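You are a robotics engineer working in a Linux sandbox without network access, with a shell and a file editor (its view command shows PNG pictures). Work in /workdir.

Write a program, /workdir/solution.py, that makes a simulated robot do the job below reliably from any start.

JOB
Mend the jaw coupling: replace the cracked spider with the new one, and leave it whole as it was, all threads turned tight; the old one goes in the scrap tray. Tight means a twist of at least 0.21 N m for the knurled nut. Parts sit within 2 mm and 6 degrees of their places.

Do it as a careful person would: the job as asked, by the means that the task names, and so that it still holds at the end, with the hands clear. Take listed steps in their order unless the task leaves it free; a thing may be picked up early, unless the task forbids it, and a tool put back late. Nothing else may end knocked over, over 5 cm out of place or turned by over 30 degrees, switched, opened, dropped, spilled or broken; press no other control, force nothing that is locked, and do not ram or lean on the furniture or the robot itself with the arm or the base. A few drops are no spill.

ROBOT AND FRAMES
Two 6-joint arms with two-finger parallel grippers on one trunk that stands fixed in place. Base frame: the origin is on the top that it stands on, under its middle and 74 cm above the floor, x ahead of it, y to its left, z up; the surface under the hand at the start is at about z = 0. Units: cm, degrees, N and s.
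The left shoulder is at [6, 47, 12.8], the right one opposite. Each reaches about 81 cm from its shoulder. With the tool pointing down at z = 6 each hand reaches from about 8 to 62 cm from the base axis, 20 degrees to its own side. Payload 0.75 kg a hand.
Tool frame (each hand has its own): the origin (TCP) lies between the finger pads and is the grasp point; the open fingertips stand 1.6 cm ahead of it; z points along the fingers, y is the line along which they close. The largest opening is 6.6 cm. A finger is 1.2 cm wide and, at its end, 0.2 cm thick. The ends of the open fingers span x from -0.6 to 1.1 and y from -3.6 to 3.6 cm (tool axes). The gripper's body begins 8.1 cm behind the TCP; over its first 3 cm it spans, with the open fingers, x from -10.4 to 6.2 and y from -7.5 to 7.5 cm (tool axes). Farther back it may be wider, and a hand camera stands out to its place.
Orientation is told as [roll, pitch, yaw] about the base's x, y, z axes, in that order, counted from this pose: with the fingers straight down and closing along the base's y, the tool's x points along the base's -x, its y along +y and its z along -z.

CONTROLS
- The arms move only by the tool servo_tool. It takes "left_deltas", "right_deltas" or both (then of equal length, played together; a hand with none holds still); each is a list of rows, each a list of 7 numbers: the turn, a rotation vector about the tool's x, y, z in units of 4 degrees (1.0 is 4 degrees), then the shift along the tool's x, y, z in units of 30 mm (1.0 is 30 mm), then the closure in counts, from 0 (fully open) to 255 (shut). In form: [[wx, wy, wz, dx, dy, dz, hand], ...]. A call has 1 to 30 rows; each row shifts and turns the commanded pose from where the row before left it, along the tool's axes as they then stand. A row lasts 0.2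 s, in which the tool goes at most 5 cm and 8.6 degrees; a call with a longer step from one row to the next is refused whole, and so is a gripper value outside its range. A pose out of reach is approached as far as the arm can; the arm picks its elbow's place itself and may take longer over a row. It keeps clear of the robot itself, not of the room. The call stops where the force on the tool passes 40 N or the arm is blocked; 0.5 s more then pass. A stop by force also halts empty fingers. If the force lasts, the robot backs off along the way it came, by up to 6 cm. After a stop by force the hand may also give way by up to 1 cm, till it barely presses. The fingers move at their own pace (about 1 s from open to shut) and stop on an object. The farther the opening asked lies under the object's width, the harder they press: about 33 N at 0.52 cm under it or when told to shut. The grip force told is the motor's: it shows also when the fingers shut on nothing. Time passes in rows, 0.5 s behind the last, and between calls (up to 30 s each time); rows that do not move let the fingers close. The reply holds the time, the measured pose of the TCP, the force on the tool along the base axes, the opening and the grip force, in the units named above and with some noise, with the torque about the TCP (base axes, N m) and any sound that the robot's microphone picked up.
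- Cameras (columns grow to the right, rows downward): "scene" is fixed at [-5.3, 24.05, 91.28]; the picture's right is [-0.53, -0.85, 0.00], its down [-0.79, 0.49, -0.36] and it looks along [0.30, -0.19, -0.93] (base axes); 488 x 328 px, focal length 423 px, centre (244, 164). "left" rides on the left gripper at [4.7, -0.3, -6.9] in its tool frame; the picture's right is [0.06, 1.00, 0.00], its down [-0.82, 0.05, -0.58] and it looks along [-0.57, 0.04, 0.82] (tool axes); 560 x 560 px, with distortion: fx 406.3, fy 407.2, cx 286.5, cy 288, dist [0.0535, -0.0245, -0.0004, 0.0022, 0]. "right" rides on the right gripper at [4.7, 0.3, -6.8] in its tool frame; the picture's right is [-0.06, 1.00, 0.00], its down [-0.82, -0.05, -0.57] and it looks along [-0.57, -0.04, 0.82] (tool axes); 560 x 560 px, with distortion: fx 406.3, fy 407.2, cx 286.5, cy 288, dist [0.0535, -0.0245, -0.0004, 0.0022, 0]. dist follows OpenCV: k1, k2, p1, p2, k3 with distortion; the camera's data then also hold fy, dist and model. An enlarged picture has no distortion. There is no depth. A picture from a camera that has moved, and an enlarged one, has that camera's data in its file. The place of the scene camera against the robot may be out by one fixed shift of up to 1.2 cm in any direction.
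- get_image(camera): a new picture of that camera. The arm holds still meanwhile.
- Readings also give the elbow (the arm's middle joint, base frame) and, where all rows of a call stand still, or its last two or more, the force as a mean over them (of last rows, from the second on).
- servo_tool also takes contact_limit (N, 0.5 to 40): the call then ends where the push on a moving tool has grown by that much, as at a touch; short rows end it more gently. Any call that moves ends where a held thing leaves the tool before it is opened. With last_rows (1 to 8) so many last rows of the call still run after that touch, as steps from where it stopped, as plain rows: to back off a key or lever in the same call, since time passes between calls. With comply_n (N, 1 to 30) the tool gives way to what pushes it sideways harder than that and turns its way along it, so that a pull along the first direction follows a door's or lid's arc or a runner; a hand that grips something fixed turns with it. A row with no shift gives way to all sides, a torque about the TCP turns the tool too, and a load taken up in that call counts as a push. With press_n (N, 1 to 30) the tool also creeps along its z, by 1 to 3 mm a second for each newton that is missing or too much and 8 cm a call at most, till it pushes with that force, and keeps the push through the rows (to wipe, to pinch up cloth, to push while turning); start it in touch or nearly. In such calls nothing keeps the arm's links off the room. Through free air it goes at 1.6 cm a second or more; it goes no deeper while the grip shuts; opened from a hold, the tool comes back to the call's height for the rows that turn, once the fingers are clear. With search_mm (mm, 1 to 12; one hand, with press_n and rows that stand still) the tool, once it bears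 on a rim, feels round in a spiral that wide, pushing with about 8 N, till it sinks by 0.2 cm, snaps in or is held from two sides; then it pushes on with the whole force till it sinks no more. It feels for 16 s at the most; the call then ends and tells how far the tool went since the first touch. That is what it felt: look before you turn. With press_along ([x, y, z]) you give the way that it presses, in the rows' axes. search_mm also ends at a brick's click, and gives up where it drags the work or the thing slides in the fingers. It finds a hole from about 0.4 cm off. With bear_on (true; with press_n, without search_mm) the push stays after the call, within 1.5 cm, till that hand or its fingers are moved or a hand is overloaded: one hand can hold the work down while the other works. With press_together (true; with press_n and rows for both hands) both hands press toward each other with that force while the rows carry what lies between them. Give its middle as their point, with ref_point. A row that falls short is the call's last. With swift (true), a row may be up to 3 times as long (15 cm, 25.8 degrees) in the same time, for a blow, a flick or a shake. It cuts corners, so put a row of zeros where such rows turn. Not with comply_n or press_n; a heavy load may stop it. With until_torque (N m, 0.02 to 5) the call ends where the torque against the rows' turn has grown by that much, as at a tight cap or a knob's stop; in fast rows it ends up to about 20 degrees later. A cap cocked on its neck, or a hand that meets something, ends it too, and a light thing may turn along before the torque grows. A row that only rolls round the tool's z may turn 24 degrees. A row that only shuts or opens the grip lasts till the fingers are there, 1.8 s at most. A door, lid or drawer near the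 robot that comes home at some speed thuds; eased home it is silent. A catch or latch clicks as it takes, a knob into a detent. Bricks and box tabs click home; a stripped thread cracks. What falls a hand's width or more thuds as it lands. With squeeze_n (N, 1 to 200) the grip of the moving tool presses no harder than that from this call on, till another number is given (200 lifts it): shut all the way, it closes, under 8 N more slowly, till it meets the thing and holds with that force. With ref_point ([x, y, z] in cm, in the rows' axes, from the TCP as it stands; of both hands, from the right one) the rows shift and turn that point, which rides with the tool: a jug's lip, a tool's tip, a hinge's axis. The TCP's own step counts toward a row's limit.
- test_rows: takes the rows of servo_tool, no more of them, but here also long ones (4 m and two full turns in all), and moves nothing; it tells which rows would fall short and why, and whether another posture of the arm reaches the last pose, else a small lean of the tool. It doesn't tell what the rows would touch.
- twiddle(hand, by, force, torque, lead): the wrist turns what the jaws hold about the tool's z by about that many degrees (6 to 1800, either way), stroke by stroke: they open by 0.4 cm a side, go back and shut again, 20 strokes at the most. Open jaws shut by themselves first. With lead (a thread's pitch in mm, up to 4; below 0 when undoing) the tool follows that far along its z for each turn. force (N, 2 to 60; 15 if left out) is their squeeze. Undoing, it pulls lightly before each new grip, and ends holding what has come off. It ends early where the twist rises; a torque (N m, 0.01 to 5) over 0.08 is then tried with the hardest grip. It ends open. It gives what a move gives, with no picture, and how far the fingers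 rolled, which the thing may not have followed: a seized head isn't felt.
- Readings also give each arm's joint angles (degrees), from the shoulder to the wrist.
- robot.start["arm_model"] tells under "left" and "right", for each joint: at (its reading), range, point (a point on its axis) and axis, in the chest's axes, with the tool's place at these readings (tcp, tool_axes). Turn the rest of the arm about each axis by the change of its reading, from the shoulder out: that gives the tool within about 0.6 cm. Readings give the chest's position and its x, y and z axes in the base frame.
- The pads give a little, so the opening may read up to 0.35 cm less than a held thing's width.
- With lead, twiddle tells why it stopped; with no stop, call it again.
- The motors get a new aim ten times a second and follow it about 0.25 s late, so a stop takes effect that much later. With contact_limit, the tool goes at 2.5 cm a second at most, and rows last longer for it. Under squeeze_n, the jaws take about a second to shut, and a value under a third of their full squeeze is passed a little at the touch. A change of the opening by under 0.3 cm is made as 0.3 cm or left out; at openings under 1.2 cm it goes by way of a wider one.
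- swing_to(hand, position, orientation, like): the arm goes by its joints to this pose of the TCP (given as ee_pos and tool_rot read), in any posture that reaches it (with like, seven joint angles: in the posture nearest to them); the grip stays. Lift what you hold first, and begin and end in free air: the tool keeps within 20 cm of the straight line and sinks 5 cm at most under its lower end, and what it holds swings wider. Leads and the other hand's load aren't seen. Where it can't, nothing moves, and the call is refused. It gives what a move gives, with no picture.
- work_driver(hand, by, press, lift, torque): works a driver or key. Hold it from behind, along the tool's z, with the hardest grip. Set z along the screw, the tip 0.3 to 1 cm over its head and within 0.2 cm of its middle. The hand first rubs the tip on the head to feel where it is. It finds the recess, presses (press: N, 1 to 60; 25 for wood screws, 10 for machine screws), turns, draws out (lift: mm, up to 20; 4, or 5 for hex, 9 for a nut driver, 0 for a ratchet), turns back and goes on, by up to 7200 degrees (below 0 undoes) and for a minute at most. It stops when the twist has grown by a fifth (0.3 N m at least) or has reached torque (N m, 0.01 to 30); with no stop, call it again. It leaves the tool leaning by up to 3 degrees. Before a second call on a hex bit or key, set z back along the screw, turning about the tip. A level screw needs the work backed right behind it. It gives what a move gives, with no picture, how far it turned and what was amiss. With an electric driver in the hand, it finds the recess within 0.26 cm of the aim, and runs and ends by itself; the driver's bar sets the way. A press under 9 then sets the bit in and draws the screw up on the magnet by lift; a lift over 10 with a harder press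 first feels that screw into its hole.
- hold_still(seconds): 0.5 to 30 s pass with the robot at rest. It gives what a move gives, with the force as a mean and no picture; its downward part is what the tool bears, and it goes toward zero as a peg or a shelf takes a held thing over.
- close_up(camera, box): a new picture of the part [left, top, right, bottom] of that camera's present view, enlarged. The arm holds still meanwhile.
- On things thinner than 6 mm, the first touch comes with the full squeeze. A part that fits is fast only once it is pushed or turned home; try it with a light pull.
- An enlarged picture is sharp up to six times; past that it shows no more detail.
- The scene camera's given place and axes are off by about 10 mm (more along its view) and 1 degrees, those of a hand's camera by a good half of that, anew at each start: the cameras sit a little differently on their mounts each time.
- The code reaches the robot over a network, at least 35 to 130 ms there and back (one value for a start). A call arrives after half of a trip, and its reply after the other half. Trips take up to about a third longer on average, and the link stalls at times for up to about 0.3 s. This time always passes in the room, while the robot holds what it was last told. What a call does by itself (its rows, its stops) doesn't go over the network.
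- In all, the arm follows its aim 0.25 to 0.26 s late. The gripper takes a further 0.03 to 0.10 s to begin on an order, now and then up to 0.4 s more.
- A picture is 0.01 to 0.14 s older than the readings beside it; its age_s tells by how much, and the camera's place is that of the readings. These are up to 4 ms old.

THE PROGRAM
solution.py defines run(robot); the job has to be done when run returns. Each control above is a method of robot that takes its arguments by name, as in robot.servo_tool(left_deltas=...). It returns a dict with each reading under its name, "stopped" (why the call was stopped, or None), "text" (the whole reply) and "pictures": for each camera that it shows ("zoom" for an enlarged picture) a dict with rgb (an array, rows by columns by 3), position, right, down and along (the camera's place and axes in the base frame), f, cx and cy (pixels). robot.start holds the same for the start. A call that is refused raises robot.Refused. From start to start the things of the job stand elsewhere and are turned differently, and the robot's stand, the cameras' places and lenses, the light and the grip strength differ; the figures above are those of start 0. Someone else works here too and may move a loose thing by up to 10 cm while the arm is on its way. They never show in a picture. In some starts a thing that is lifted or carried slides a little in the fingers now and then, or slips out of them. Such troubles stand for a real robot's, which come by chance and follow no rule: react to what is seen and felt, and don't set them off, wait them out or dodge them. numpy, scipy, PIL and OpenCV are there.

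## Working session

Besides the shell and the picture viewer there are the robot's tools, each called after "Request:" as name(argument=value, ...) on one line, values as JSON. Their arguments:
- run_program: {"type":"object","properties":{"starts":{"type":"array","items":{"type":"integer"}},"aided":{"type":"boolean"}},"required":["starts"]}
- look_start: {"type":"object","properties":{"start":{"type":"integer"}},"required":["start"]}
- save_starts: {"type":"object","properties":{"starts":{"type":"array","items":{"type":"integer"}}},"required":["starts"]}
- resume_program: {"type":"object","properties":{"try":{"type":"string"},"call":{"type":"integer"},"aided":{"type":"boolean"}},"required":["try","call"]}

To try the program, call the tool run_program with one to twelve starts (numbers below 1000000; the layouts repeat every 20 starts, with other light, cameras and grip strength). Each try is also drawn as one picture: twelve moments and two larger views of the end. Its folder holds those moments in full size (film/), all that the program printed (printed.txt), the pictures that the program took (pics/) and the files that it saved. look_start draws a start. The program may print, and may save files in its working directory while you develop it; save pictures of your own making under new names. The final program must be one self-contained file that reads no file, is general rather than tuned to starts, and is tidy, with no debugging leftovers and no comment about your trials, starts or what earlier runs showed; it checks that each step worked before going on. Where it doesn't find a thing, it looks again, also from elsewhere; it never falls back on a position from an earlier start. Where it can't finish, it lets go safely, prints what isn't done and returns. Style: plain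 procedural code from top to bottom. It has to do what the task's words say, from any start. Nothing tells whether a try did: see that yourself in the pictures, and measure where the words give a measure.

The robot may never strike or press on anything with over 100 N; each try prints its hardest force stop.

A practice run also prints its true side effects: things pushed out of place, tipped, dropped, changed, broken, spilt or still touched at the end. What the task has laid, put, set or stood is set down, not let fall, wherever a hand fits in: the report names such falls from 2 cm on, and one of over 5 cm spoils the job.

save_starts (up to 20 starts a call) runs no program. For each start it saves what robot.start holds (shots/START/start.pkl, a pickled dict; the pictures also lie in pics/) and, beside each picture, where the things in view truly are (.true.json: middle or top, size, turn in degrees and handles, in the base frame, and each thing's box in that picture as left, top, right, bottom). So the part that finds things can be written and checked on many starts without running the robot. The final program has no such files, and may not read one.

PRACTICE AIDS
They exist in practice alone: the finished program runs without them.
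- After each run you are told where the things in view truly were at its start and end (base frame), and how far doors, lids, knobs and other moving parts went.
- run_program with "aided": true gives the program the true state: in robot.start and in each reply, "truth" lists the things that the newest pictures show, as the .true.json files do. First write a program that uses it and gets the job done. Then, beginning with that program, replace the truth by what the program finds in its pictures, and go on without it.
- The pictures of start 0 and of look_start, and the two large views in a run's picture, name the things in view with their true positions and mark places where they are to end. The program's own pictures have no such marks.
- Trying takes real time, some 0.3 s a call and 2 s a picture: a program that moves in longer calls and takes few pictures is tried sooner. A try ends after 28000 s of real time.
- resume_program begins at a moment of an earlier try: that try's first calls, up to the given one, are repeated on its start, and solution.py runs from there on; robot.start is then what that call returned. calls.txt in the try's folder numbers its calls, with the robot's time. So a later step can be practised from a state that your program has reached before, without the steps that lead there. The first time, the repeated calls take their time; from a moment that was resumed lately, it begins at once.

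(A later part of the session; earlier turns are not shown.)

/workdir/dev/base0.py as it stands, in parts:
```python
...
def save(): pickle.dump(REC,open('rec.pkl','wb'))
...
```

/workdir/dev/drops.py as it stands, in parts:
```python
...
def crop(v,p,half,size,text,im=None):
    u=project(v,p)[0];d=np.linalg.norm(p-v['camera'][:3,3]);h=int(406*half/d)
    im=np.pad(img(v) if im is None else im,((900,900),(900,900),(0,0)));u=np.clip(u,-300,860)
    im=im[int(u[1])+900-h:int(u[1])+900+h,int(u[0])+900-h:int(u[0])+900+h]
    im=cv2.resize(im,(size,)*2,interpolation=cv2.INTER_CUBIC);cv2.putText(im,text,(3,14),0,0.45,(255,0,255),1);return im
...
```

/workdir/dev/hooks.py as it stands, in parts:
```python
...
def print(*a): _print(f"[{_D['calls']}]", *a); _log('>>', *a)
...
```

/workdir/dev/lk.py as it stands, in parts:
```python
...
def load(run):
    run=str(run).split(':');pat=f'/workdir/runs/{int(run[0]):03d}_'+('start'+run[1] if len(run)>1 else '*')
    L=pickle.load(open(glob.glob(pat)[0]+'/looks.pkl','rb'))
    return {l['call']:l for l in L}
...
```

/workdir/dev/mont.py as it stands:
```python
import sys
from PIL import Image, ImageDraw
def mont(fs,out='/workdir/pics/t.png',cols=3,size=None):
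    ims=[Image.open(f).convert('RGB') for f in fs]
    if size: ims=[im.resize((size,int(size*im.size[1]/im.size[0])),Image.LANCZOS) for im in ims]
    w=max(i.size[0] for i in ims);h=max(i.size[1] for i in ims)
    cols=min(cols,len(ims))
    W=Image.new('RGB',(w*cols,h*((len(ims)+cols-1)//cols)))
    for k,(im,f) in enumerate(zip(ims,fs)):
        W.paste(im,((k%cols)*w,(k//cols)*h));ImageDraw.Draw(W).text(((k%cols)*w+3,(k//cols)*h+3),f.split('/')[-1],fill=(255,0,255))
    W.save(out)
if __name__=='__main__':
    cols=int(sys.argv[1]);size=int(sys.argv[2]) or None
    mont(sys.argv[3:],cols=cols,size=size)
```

```bash
cd /workdir; cp solution.py dev/solution_run049.py; rm -rf dev/src_run049; cp -r src dev/src_run049
cat > dev/around.py <<'E'
import sys,glob,json
sys.path.insert(0,'/workdir/dev')
from mont import mont
fs=[]
for r in sys.argv[1:]:
    d='/workdir/runs/'+r
    calls=[l.split() for l in open(d+'/calls.txt')]
    pics=sorted([p for p in glob.glob(d+'/pics/*.png') if not p.split('/')[-1].startswith('000')],key=lambda p:int(p.split('/')[-1].split('_')[0]))
    k=0
    for i,c in enumerate(calls):
        if c[3]=='get_image': k+=1
        if c[3]=='hold_still':
            print(r,'hold_still at call',c[0],c[1],'prev:',[ (x[0],x[1],x[3][:3]) for x in calls[i-4:i]], pics[k-1].split('/')[-1])
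            fs+=pics[k-2:k+2]
mont(fs,cols=8,size=200)
E
python dev/around.py 049_start164 049_start169 049_start170 049_start161; grep -c . runs/049_start169/calls.txt
```

```text
049_start164 hold_still at call 205 275.8 prev: [('201', '267.1', 'ser'), ('202', '268.0', 'ser'), ('203', '271.4', 'ser'), ('204', '273.3', 'ser')] 222_right.png
049_start164 hold_still at call 424 520.1 prev: [('420', '508.5', 'ser'), ('421', '509.9', 'ser'), ('422', '512.6', 'ser'), ('423', '517.6', 'ser')] 455_right.png
049_start164 hold_still at call 561 668.3 prev: [('557', '658.8', 'ser'), ('558', '658.9', 'get'), ('559', '659.9', 'ser'), ('560', '665.7', 'ser')] 608_right.png
049_start169 hold_still at call 370 426.8 prev: [('366', '419.9', 'get'), ('367', '421.7', 'ser'), ('368', '422.6', 'ser'), ('369', '424.2', 'ser')] 405_right.png
049_start169 hold_still at call 388 446.4 prev: [('384', '440.8', 'ser'), ('385', '441.8', 'ser'), ('386', '443.1', 'ser'), ('387', '443.9', 'ser')] 423_right.png
049_start169 hold_still at call 410 471.0 prev: [('406', '463.4', 'ser'), ('407', '464.8', 'ser'), ('408', '466.3', 'ser'), ('409', '468.4', 'ser')] 445_right.png
049_start169 hold_still at call 469 534.1 prev: [('465', '529.1', 'ser'), ('466', '529.1', 'get'), ('467', '530.5', 'ser'), ('468', '531.6', 'ser')] 509_right.png
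049_start170 hold_still at call 416 476.7 prev: [('412', '470.2', 'ser'), ('413', '471.1', 'ser'), ('414', '472.5', 'ser'), ('415', '474.1', 'ser')] 455_left.png
049_start170 hold_still at call 481 558.6 prev: [('477', '551.3', 'ser'), ('478', '552.8', 'ser'), ('479', '554.6', 'ser'), ('480', '556.1', 'ser')] 522_left.png
049_start170 hold_still at call 581 661.0 prev: [('577', '653.2', 'ser'), ('578', '653.2', 'get'), ('579', '654.2', 'ser'), ('580', '658.5', 'ser')] 628_left.png
049_start161 hold_still at call 477 548.2 prev: [('473', '541.0', 'get'), ('474', '543.2', 'ser'), ('475', '544.2', 'ser'), ('476', '545.6', 'ser')] 517_right.png
689
```

View /workdir/pics/t.png

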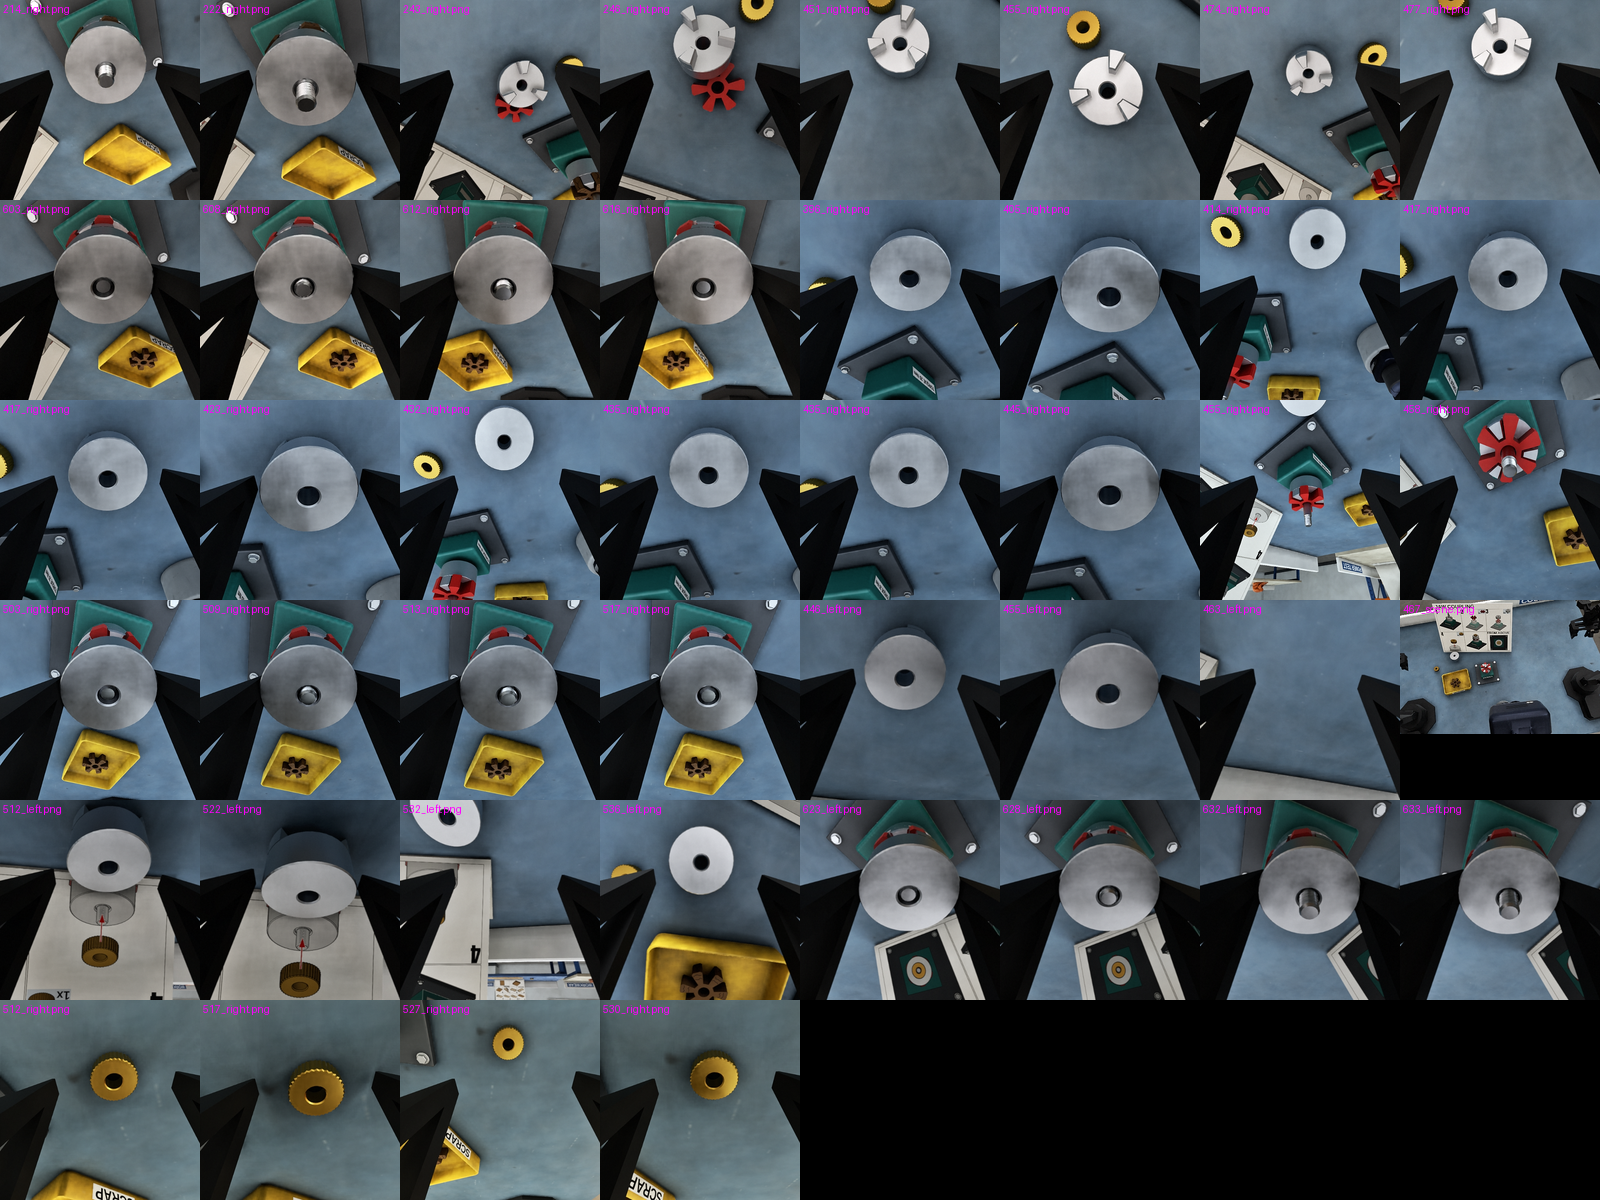

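Request:
run_program(starts=[172,173,174,175,176,177,178,179])

```text
start 172: the program ran to its end; ended at 729 s after 581 calls; force stops 0; side effects: none; picture: runs/050_start172/film.png
truly, at the start (base frame, cm): new spider middle [39.6, -23.2, 0.8], turned -87.0 degrees; upper coupling hub middle [29.0, -5.0, 9.4], turned -90.0 degrees; knurled nut middle [29.0, -5.0, 11.7], turned -90.0 degrees; cracked spider middle [29.0, -5.0, 8.2], turned -90.0 degrees; scrap top [28.2, 21.2, 0.4], turned -117.0 degrees; leaflet middle [51.3, 4.8, 13.3], turned -89.0 degrees; scrap tray middle [28.2, 21.2, 1.5], turned -117.0 degrees
truly, at the end (base frame, cm): new spider middle [29.0, -5.1, 8.2], turned -30.0 degrees; upper coupling hub middle [29.0, -5.0, 9.4], turned -91.0 degrees; knurled nut middle [29.0, -5.0, 11.7], turned 74.0 degrees; cracked spider middle [28.1, 21.7, 1.2], turned -28.0 degrees; scrap top [28.2, 21.2, 0.4], turned -117.0 degrees; scrap tray middle [28.2, 21.2, 1.5], turned -117.0 degrees
The coupling is mended. The nut took a twist of 0.37 N m.

start 173: the program ran to its end; ended at 929 s after 750 calls; force stops 0; side effects: none; picture: runs/050_start173/film.png
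truly, at the start (base frame, cm): new spider middle [37.6, -21.3, 0.8], turned -178.0 degrees; upper coupling hub middle [29.0, -10.0, 9.4], turned -90.0 degrees; knurled nut middle [29.0, -10.0, 11.7], turned -90.0 degrees; cracked spider middle [29.0, -10.0, 8.2], turned -90.0 degrees; scrap top [31.8, 11.8, 0.4], turned -76.0 degrees; scrap tray middle [31.8, 11.8, 1.5], turned -76.0 degrees; leaflet middle [55.0, -6.7, 13.3], turned -96.0 degrees
truly, at the end (base frame, cm): upper coupling hub middle [29.0, -10.0, 9.4], turned -88.0 degrees; knurled nut middle [29.0, -10.0, 11.7], turned 96.0 degrees; cracked spider middle [31.3, 11.8, 1.2], turned 66.0 degrees; scrap top [31.9, 11.7, 0.4], turned -76.0 degrees; scrap tray middle [31.9, 11.7, 1.5], turned -76.0 degrees
Trying again: the cracked spider is no longer where it was.
The coupling is mended. The nut took a twist of 0.43 N m.

start 174: the program ran to its end; ended at 759 s after 660 calls; force stops 0; side effects: none; picture: runs/050_start174/film.png
truly, at the start (base frame, cm): new spider middle [34.0, -18.9, 0.8], turned -19.0 degrees; upper coupling hub middle [29.0, 0.0, 9.4], turned -90.0 degrees; knurled nut middle [29.0, 0.0, 11.7], turned -90.0 degrees; cracked spider middle [29.0, 0.0, 8.2], turned -90.0 degrees; scrap top [33.9, 21.1, 0.4], turned -112.0 degrees; leaflet middle [52.8, -13.6, 13.3], turned -82.0 degrees; scrap tray middle [33.9, 21.1, 1.5], turned -112.0 degrees
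truly, at the end (base frame, cm): upper coupling hub middle [29.0, 0.0, 9.4], turned -89.0 degrees; knurled nut middle [29.0, 0.0, 11.7], turned 88.0 degrees; cracked spider middle [33.1, 21.2, 1.2], turned -32.0 degrees; scrap top [33.9, 21.0, 0.4], turned -112.0 degrees; scrap tray middle [33.9, 21.0, 1.5], turned -112.0 degrees; leaflet middle [52.8, -13.6, 13.3], turned -82.0 degrees
The coupling is mended. The nut took a twist of 0.43 N m.

start 175: the program ran to its end; ended at 766 s after 648 calls; force stops 0; side effects: none; picture: runs/050_start175/film.png
truly, at the start (base frame, cm): new spider middle [33.3, -20.7, 0.8], turned 167.0 degrees; upper coupling hub middle [34.0, -5.0, 9.4], turned -90.0 degrees; knurled nut middle [34.0, -5.0, 11.7], turned -90.0 degrees; cracked spider middle [34.0, -5.0, 8.2], turned -90.0 degrees; scrap top [27.3, 22.7, 0.4], turned -89.0 degrees; scrap tray middle [27.3, 22.7, 1.5], turned -89.0 degrees; leaflet middle [64.6, 0.4, 13.3], turned -98.0 degrees
truly, at the end (base frame, cm): upper coupling hub middle [34.0, -5.0, 9.4], turned -89.0 degrees; knurled nut middle [34.0, -5.0, 11.7], turned 147.0 degrees; cracked spider middle [26.7, 24.0, 1.2], turned 27.0 degrees; scrap top [27.3, 22.7, 0.4], turned -89.0 degrees; scrap tray middle [27.3, 22.7, 1.5], turned -89.0 degrees
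The coupling is mended. The nut took a twist of 0.37 N m.

start 176: the program ran to its end; ended at 727 s after 593 calls; force stops 0; side effects: none; picture: runs/050_start176/film.png
truly, at the start (base frame, cm): new spider middle [20.0, -16.0, 0.8], turned 148.0 degrees; upper coupling hub middle [29.0, -5.0, 9.4], turned -90.0 degrees; knurled nut middle [29.0, -5.0, 11.7], turned -90.0 degrees; cracked spider middle [29.0, -5.0, 8.2], turned -90.0 degrees; scrap top [14.4, 16.5, 0.4], turned -66.0 degrees; scrap tray middle [14.4, 16.5, 1.5], turned -66.0 degrees; leaflet middle [57.0, -1.5, 13.3], turned -84.0 degrees
truly, at the end (base frame, cm): new spider middle [29.0, -5.0, 8.2], turned 88.0 degrees; upper coupling hub middle [29.0, -5.0, 9.4], turned -90.0 degrees; knurled nut middle [29.0, -5.0, 11.7], turned 95.0 degrees; cracked spider middle [14.2, 16.3, 1.2], turned -147.0 degrees; scrap top [14.5, 16.5, 0.4], turned -66.0 degrees; scrap tray middle [14.5, 16.5, 1.5], turned -66.0 degrees
Trying again: the upper hub slipped out of the fingers.
The coupling is mended. The nut took a twist of 0.41 N m.

start 177: the program ran to its end; ended at 1078 s after 906 calls; force stops 0; side effects: none; picture: runs/050_start177/film.png
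truly, at the start (base frame, cm): new spider middle [18.0, -16.2, 0.8], turned -77.0 degrees; upper coupling hub middle [29.0, 0.0, 9.4], turned -90.0 degrees; knurled nut middle [29.0, 0.0, 11.7], turned -90.0 degrees; cracked spider middle [29.0, 0.0, 8.2], turned -90.0 degrees; scrap top [18.8, 15.6, 0.4], turned -69.0 degrees; scrap tray middle [18.8, 15.6, 1.5], turned -69.0 degrees; leaflet middle [52.6, 0.0, 13.3], turned -106.0 degrees
truly, at the end (base frame, cm): upper coupling hub middle [29.0, 0.0, 9.4], turned -91.0 degrees; knurled nut middle [29.0, 0.0, 11.7], turned 16.0 degrees; cracked spider middle [18.5, 16.4, 1.2], turned 3.0 degrees; scrap top [18.8, 15.6, 0.4], turned -70.0 degrees; scrap tray middle [18.8, 15.6, 1.5], turned -70.0 degrees
Trying again: the upper hub slipped out of the fingers.
Trying again: the upper hub slipped out of the fingers.
The coupling is mended. The nut took a twist of 0.43 N m.

start 178: the program ran to its end; ended at 706 s after 601 calls; force stops 0; side effects: none; picture: runs/050_start178/film.png
truly, at the start (base frame, cm): new spider middle [34.1, -17.7, 0.8], turned -138.0 degrees; upper coupling hub middle [34.0, 0.0, 9.4], turned -90.0 degrees; knurled nut middle [34.0, 0.0, 11.7], turned -90.0 degrees; cracked spider middle [34.0, 0.0, 8.2], turned -90.0 degrees; scrap top [21.4, 17.7, 0.4], turned -81.0 degrees; scrap tray middle [21.4, 17.7, 1.5], turned -81.0 degrees; leaflet middle [58.9, -2.0, 13.3], turned -91.0 degrees
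truly, at the end (base frame, cm): new spider middle [34.0, -0.1, 8.2], turned -150.0 degrees; upper coupling hub middle [34.0, 0.0, 9.4], turned -90.0 degrees; knurled nut middle [34.0, 0.0, 11.7], turned 140.0 degrees; cracked spider middle [20.7, 18.8, 1.2], turned -88.0 degrees; scrap top [21.5, 17.7, 0.4], turned -81.0 degrees; scrap tray middle [21.5, 17.7, 1.5], turned -81.0 degrees
The coupling is mended. The nut took a twist of 0.37 N m.

start 179: the program ran to its end; ended at 718 s after 625 calls; force stops 0; side effects: none; picture: runs/050_start179/film.png
truly, at the start (base frame, cm): new spider middle [29.4, -22.2, 0.8], turned -67.0 degrees; upper coupling hub middle [29.0, 5.0, 9.4], turned -90.0 degrees; knurled nut middle [29.0, 5.0, 11.7], turned -90.0 degrees; cracked spider middle [29.0, 5.0, 8.2], turned -90.0 degrees; scrap top [24.7, 26.6, 0.4], turned -93.0 degrees; scrap tray middle [24.7, 26.6, 1.5], turned -93.0 degrees; leaflet middle [51.7, 11.0, 13.3], turned -102.0 degrees
truly, at the end (base frame, cm): upper coupling hub middle [29.0, 5.0, 9.4], turned -87.0 degrees; knurled nut middle [29.0, 5.0, 11.7], turned 151.0 degrees; cracked spider middle [24.0, 27.0, 1.2], turned 0.0 degrees; scrap top [24.7, 26.6, 0.4], turned -93.0 degrees; scrap tray middle [24.7, 26.6, 1.5], turned -93.0 degrees
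The coupling is mended. The nut took a twist of 0.43 N m.
```

```bash
cd /workdir; python - <<'E'
import glob,json,sys,numpy as np
from PIL import Image, ImageDraw
sys.path.insert(0,'dev')
ims=[]
for r in ['049_start162','049_start163','049_start166','049_start167','049_start169','050_start173','050_start174','050_start175','050_start177','050_start179']:
    ps=sorted([p for p in glob.glob(f'runs/{r}/pics/*.png') if 'scene' not in p],key=lambda p:int(p.split('/')[-1].split('_')[0]))
    p=[p for p in ps if json.load(open(p[:-3]+'json'))['position'][2]>19.5][-1]
    im=Image.open(p).convert('RGB').crop((130,0,440,310)); ImageDraw.Draw(im).text((3,3),r+' '+p.split('/')[-1],fill=(255,0,255)); ims.append(im)
W=Image.new('RGB',(310*5,620))
for k,im in enumerate(ims): W.paste(im,((k%5)*310,(k//5)*310))
W.save('pics/final_check.png')
E
python dev/around.py 050_start176 050_start177; cmp solution.py runs/050_start179/solution.py && echo same file; grep -n -E "open\(|truth|pickle|import " solution.py
```

```text
050_start176 hold_still at call 206 272.8 prev: [('202', '265.3', 'ser'), ('203', '266.1', 'ser'), ('204', '266.8', 'ser'), ('205', '270.2', 'ser')] 220_right.png
050_start176 hold_still at call 391 458.6 prev: [('387', '450.1', 'ser'), ('388', '450.1', 'get'), ('389', '451.5', 'ser'), ('390', '456.1', 'ser')] 428_right.png
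050_start177 hold_still at call 400 482.6 prev: [('396', '476.3', 'ser'), ('397', '477.3', 'ser'), ('398', '478.6', 'ser'), ('399', '480.0', 'ser')] 435_right.png
050_start177 hold_still at call 475 564.7 prev: [('471', '558.3', 'ser'), ('472', '559.6', 'ser'), ('473', '561.3', 'ser'), ('474', '562.1', 'ser')] 500_right.png
050_start177 hold_still at call 671 775.9 prev: [('667', '767.0', 'ser'), ('668', '767.1', 'get'), ('669', '768.1', 'ser'), ('670', '773.3', 'ser')] 717_right.png
same file
8:import cv2
9:import numpy as np
10:from scipy.ndimage import map_coordinates
11:from scipy.optimize import minimize
12:from scipy.spatial.transform import Rotation
```

View /workdir/pics/final_check.png

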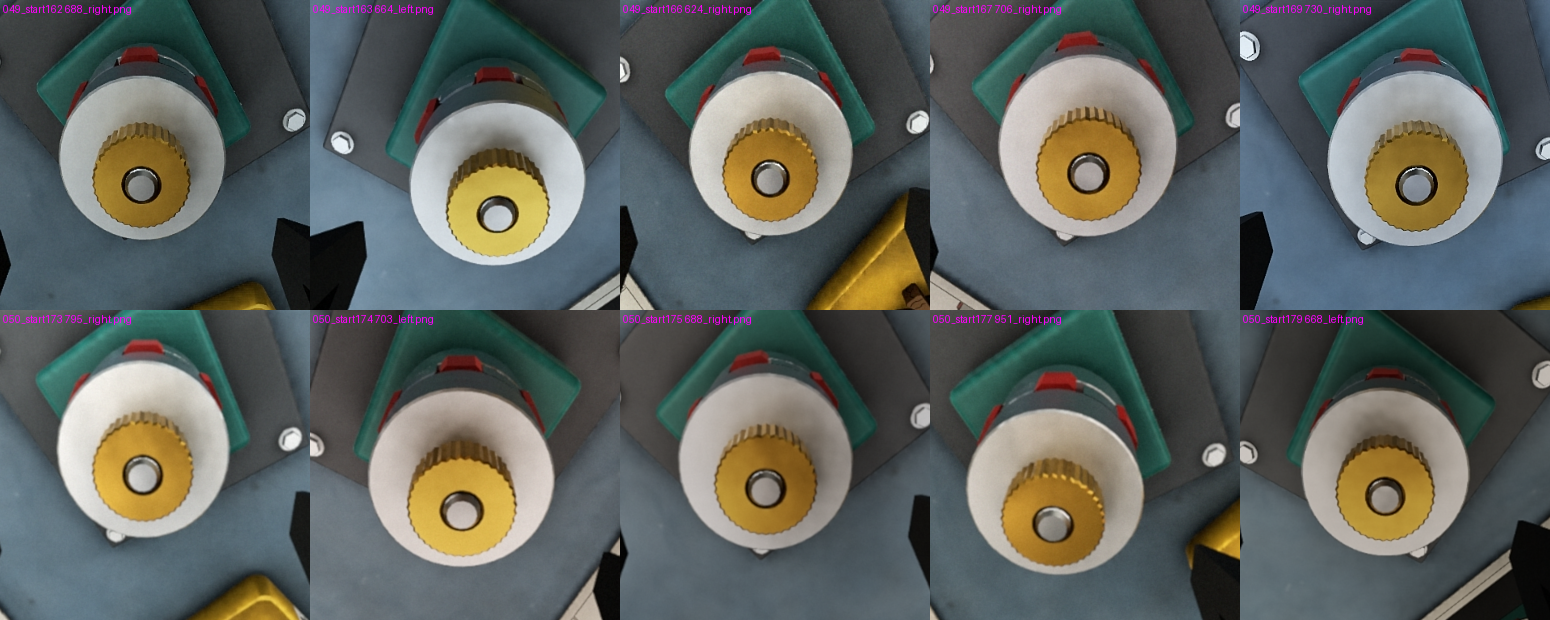

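View /workdir/pics/t.png

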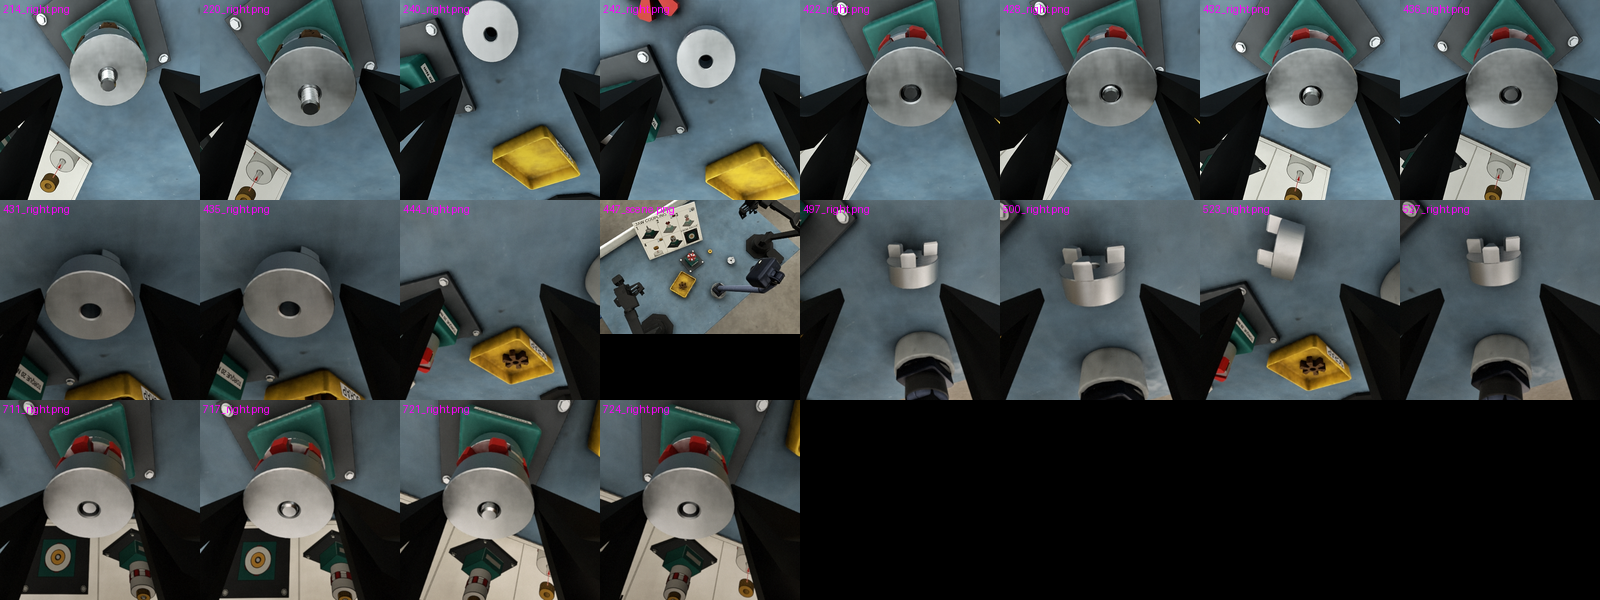

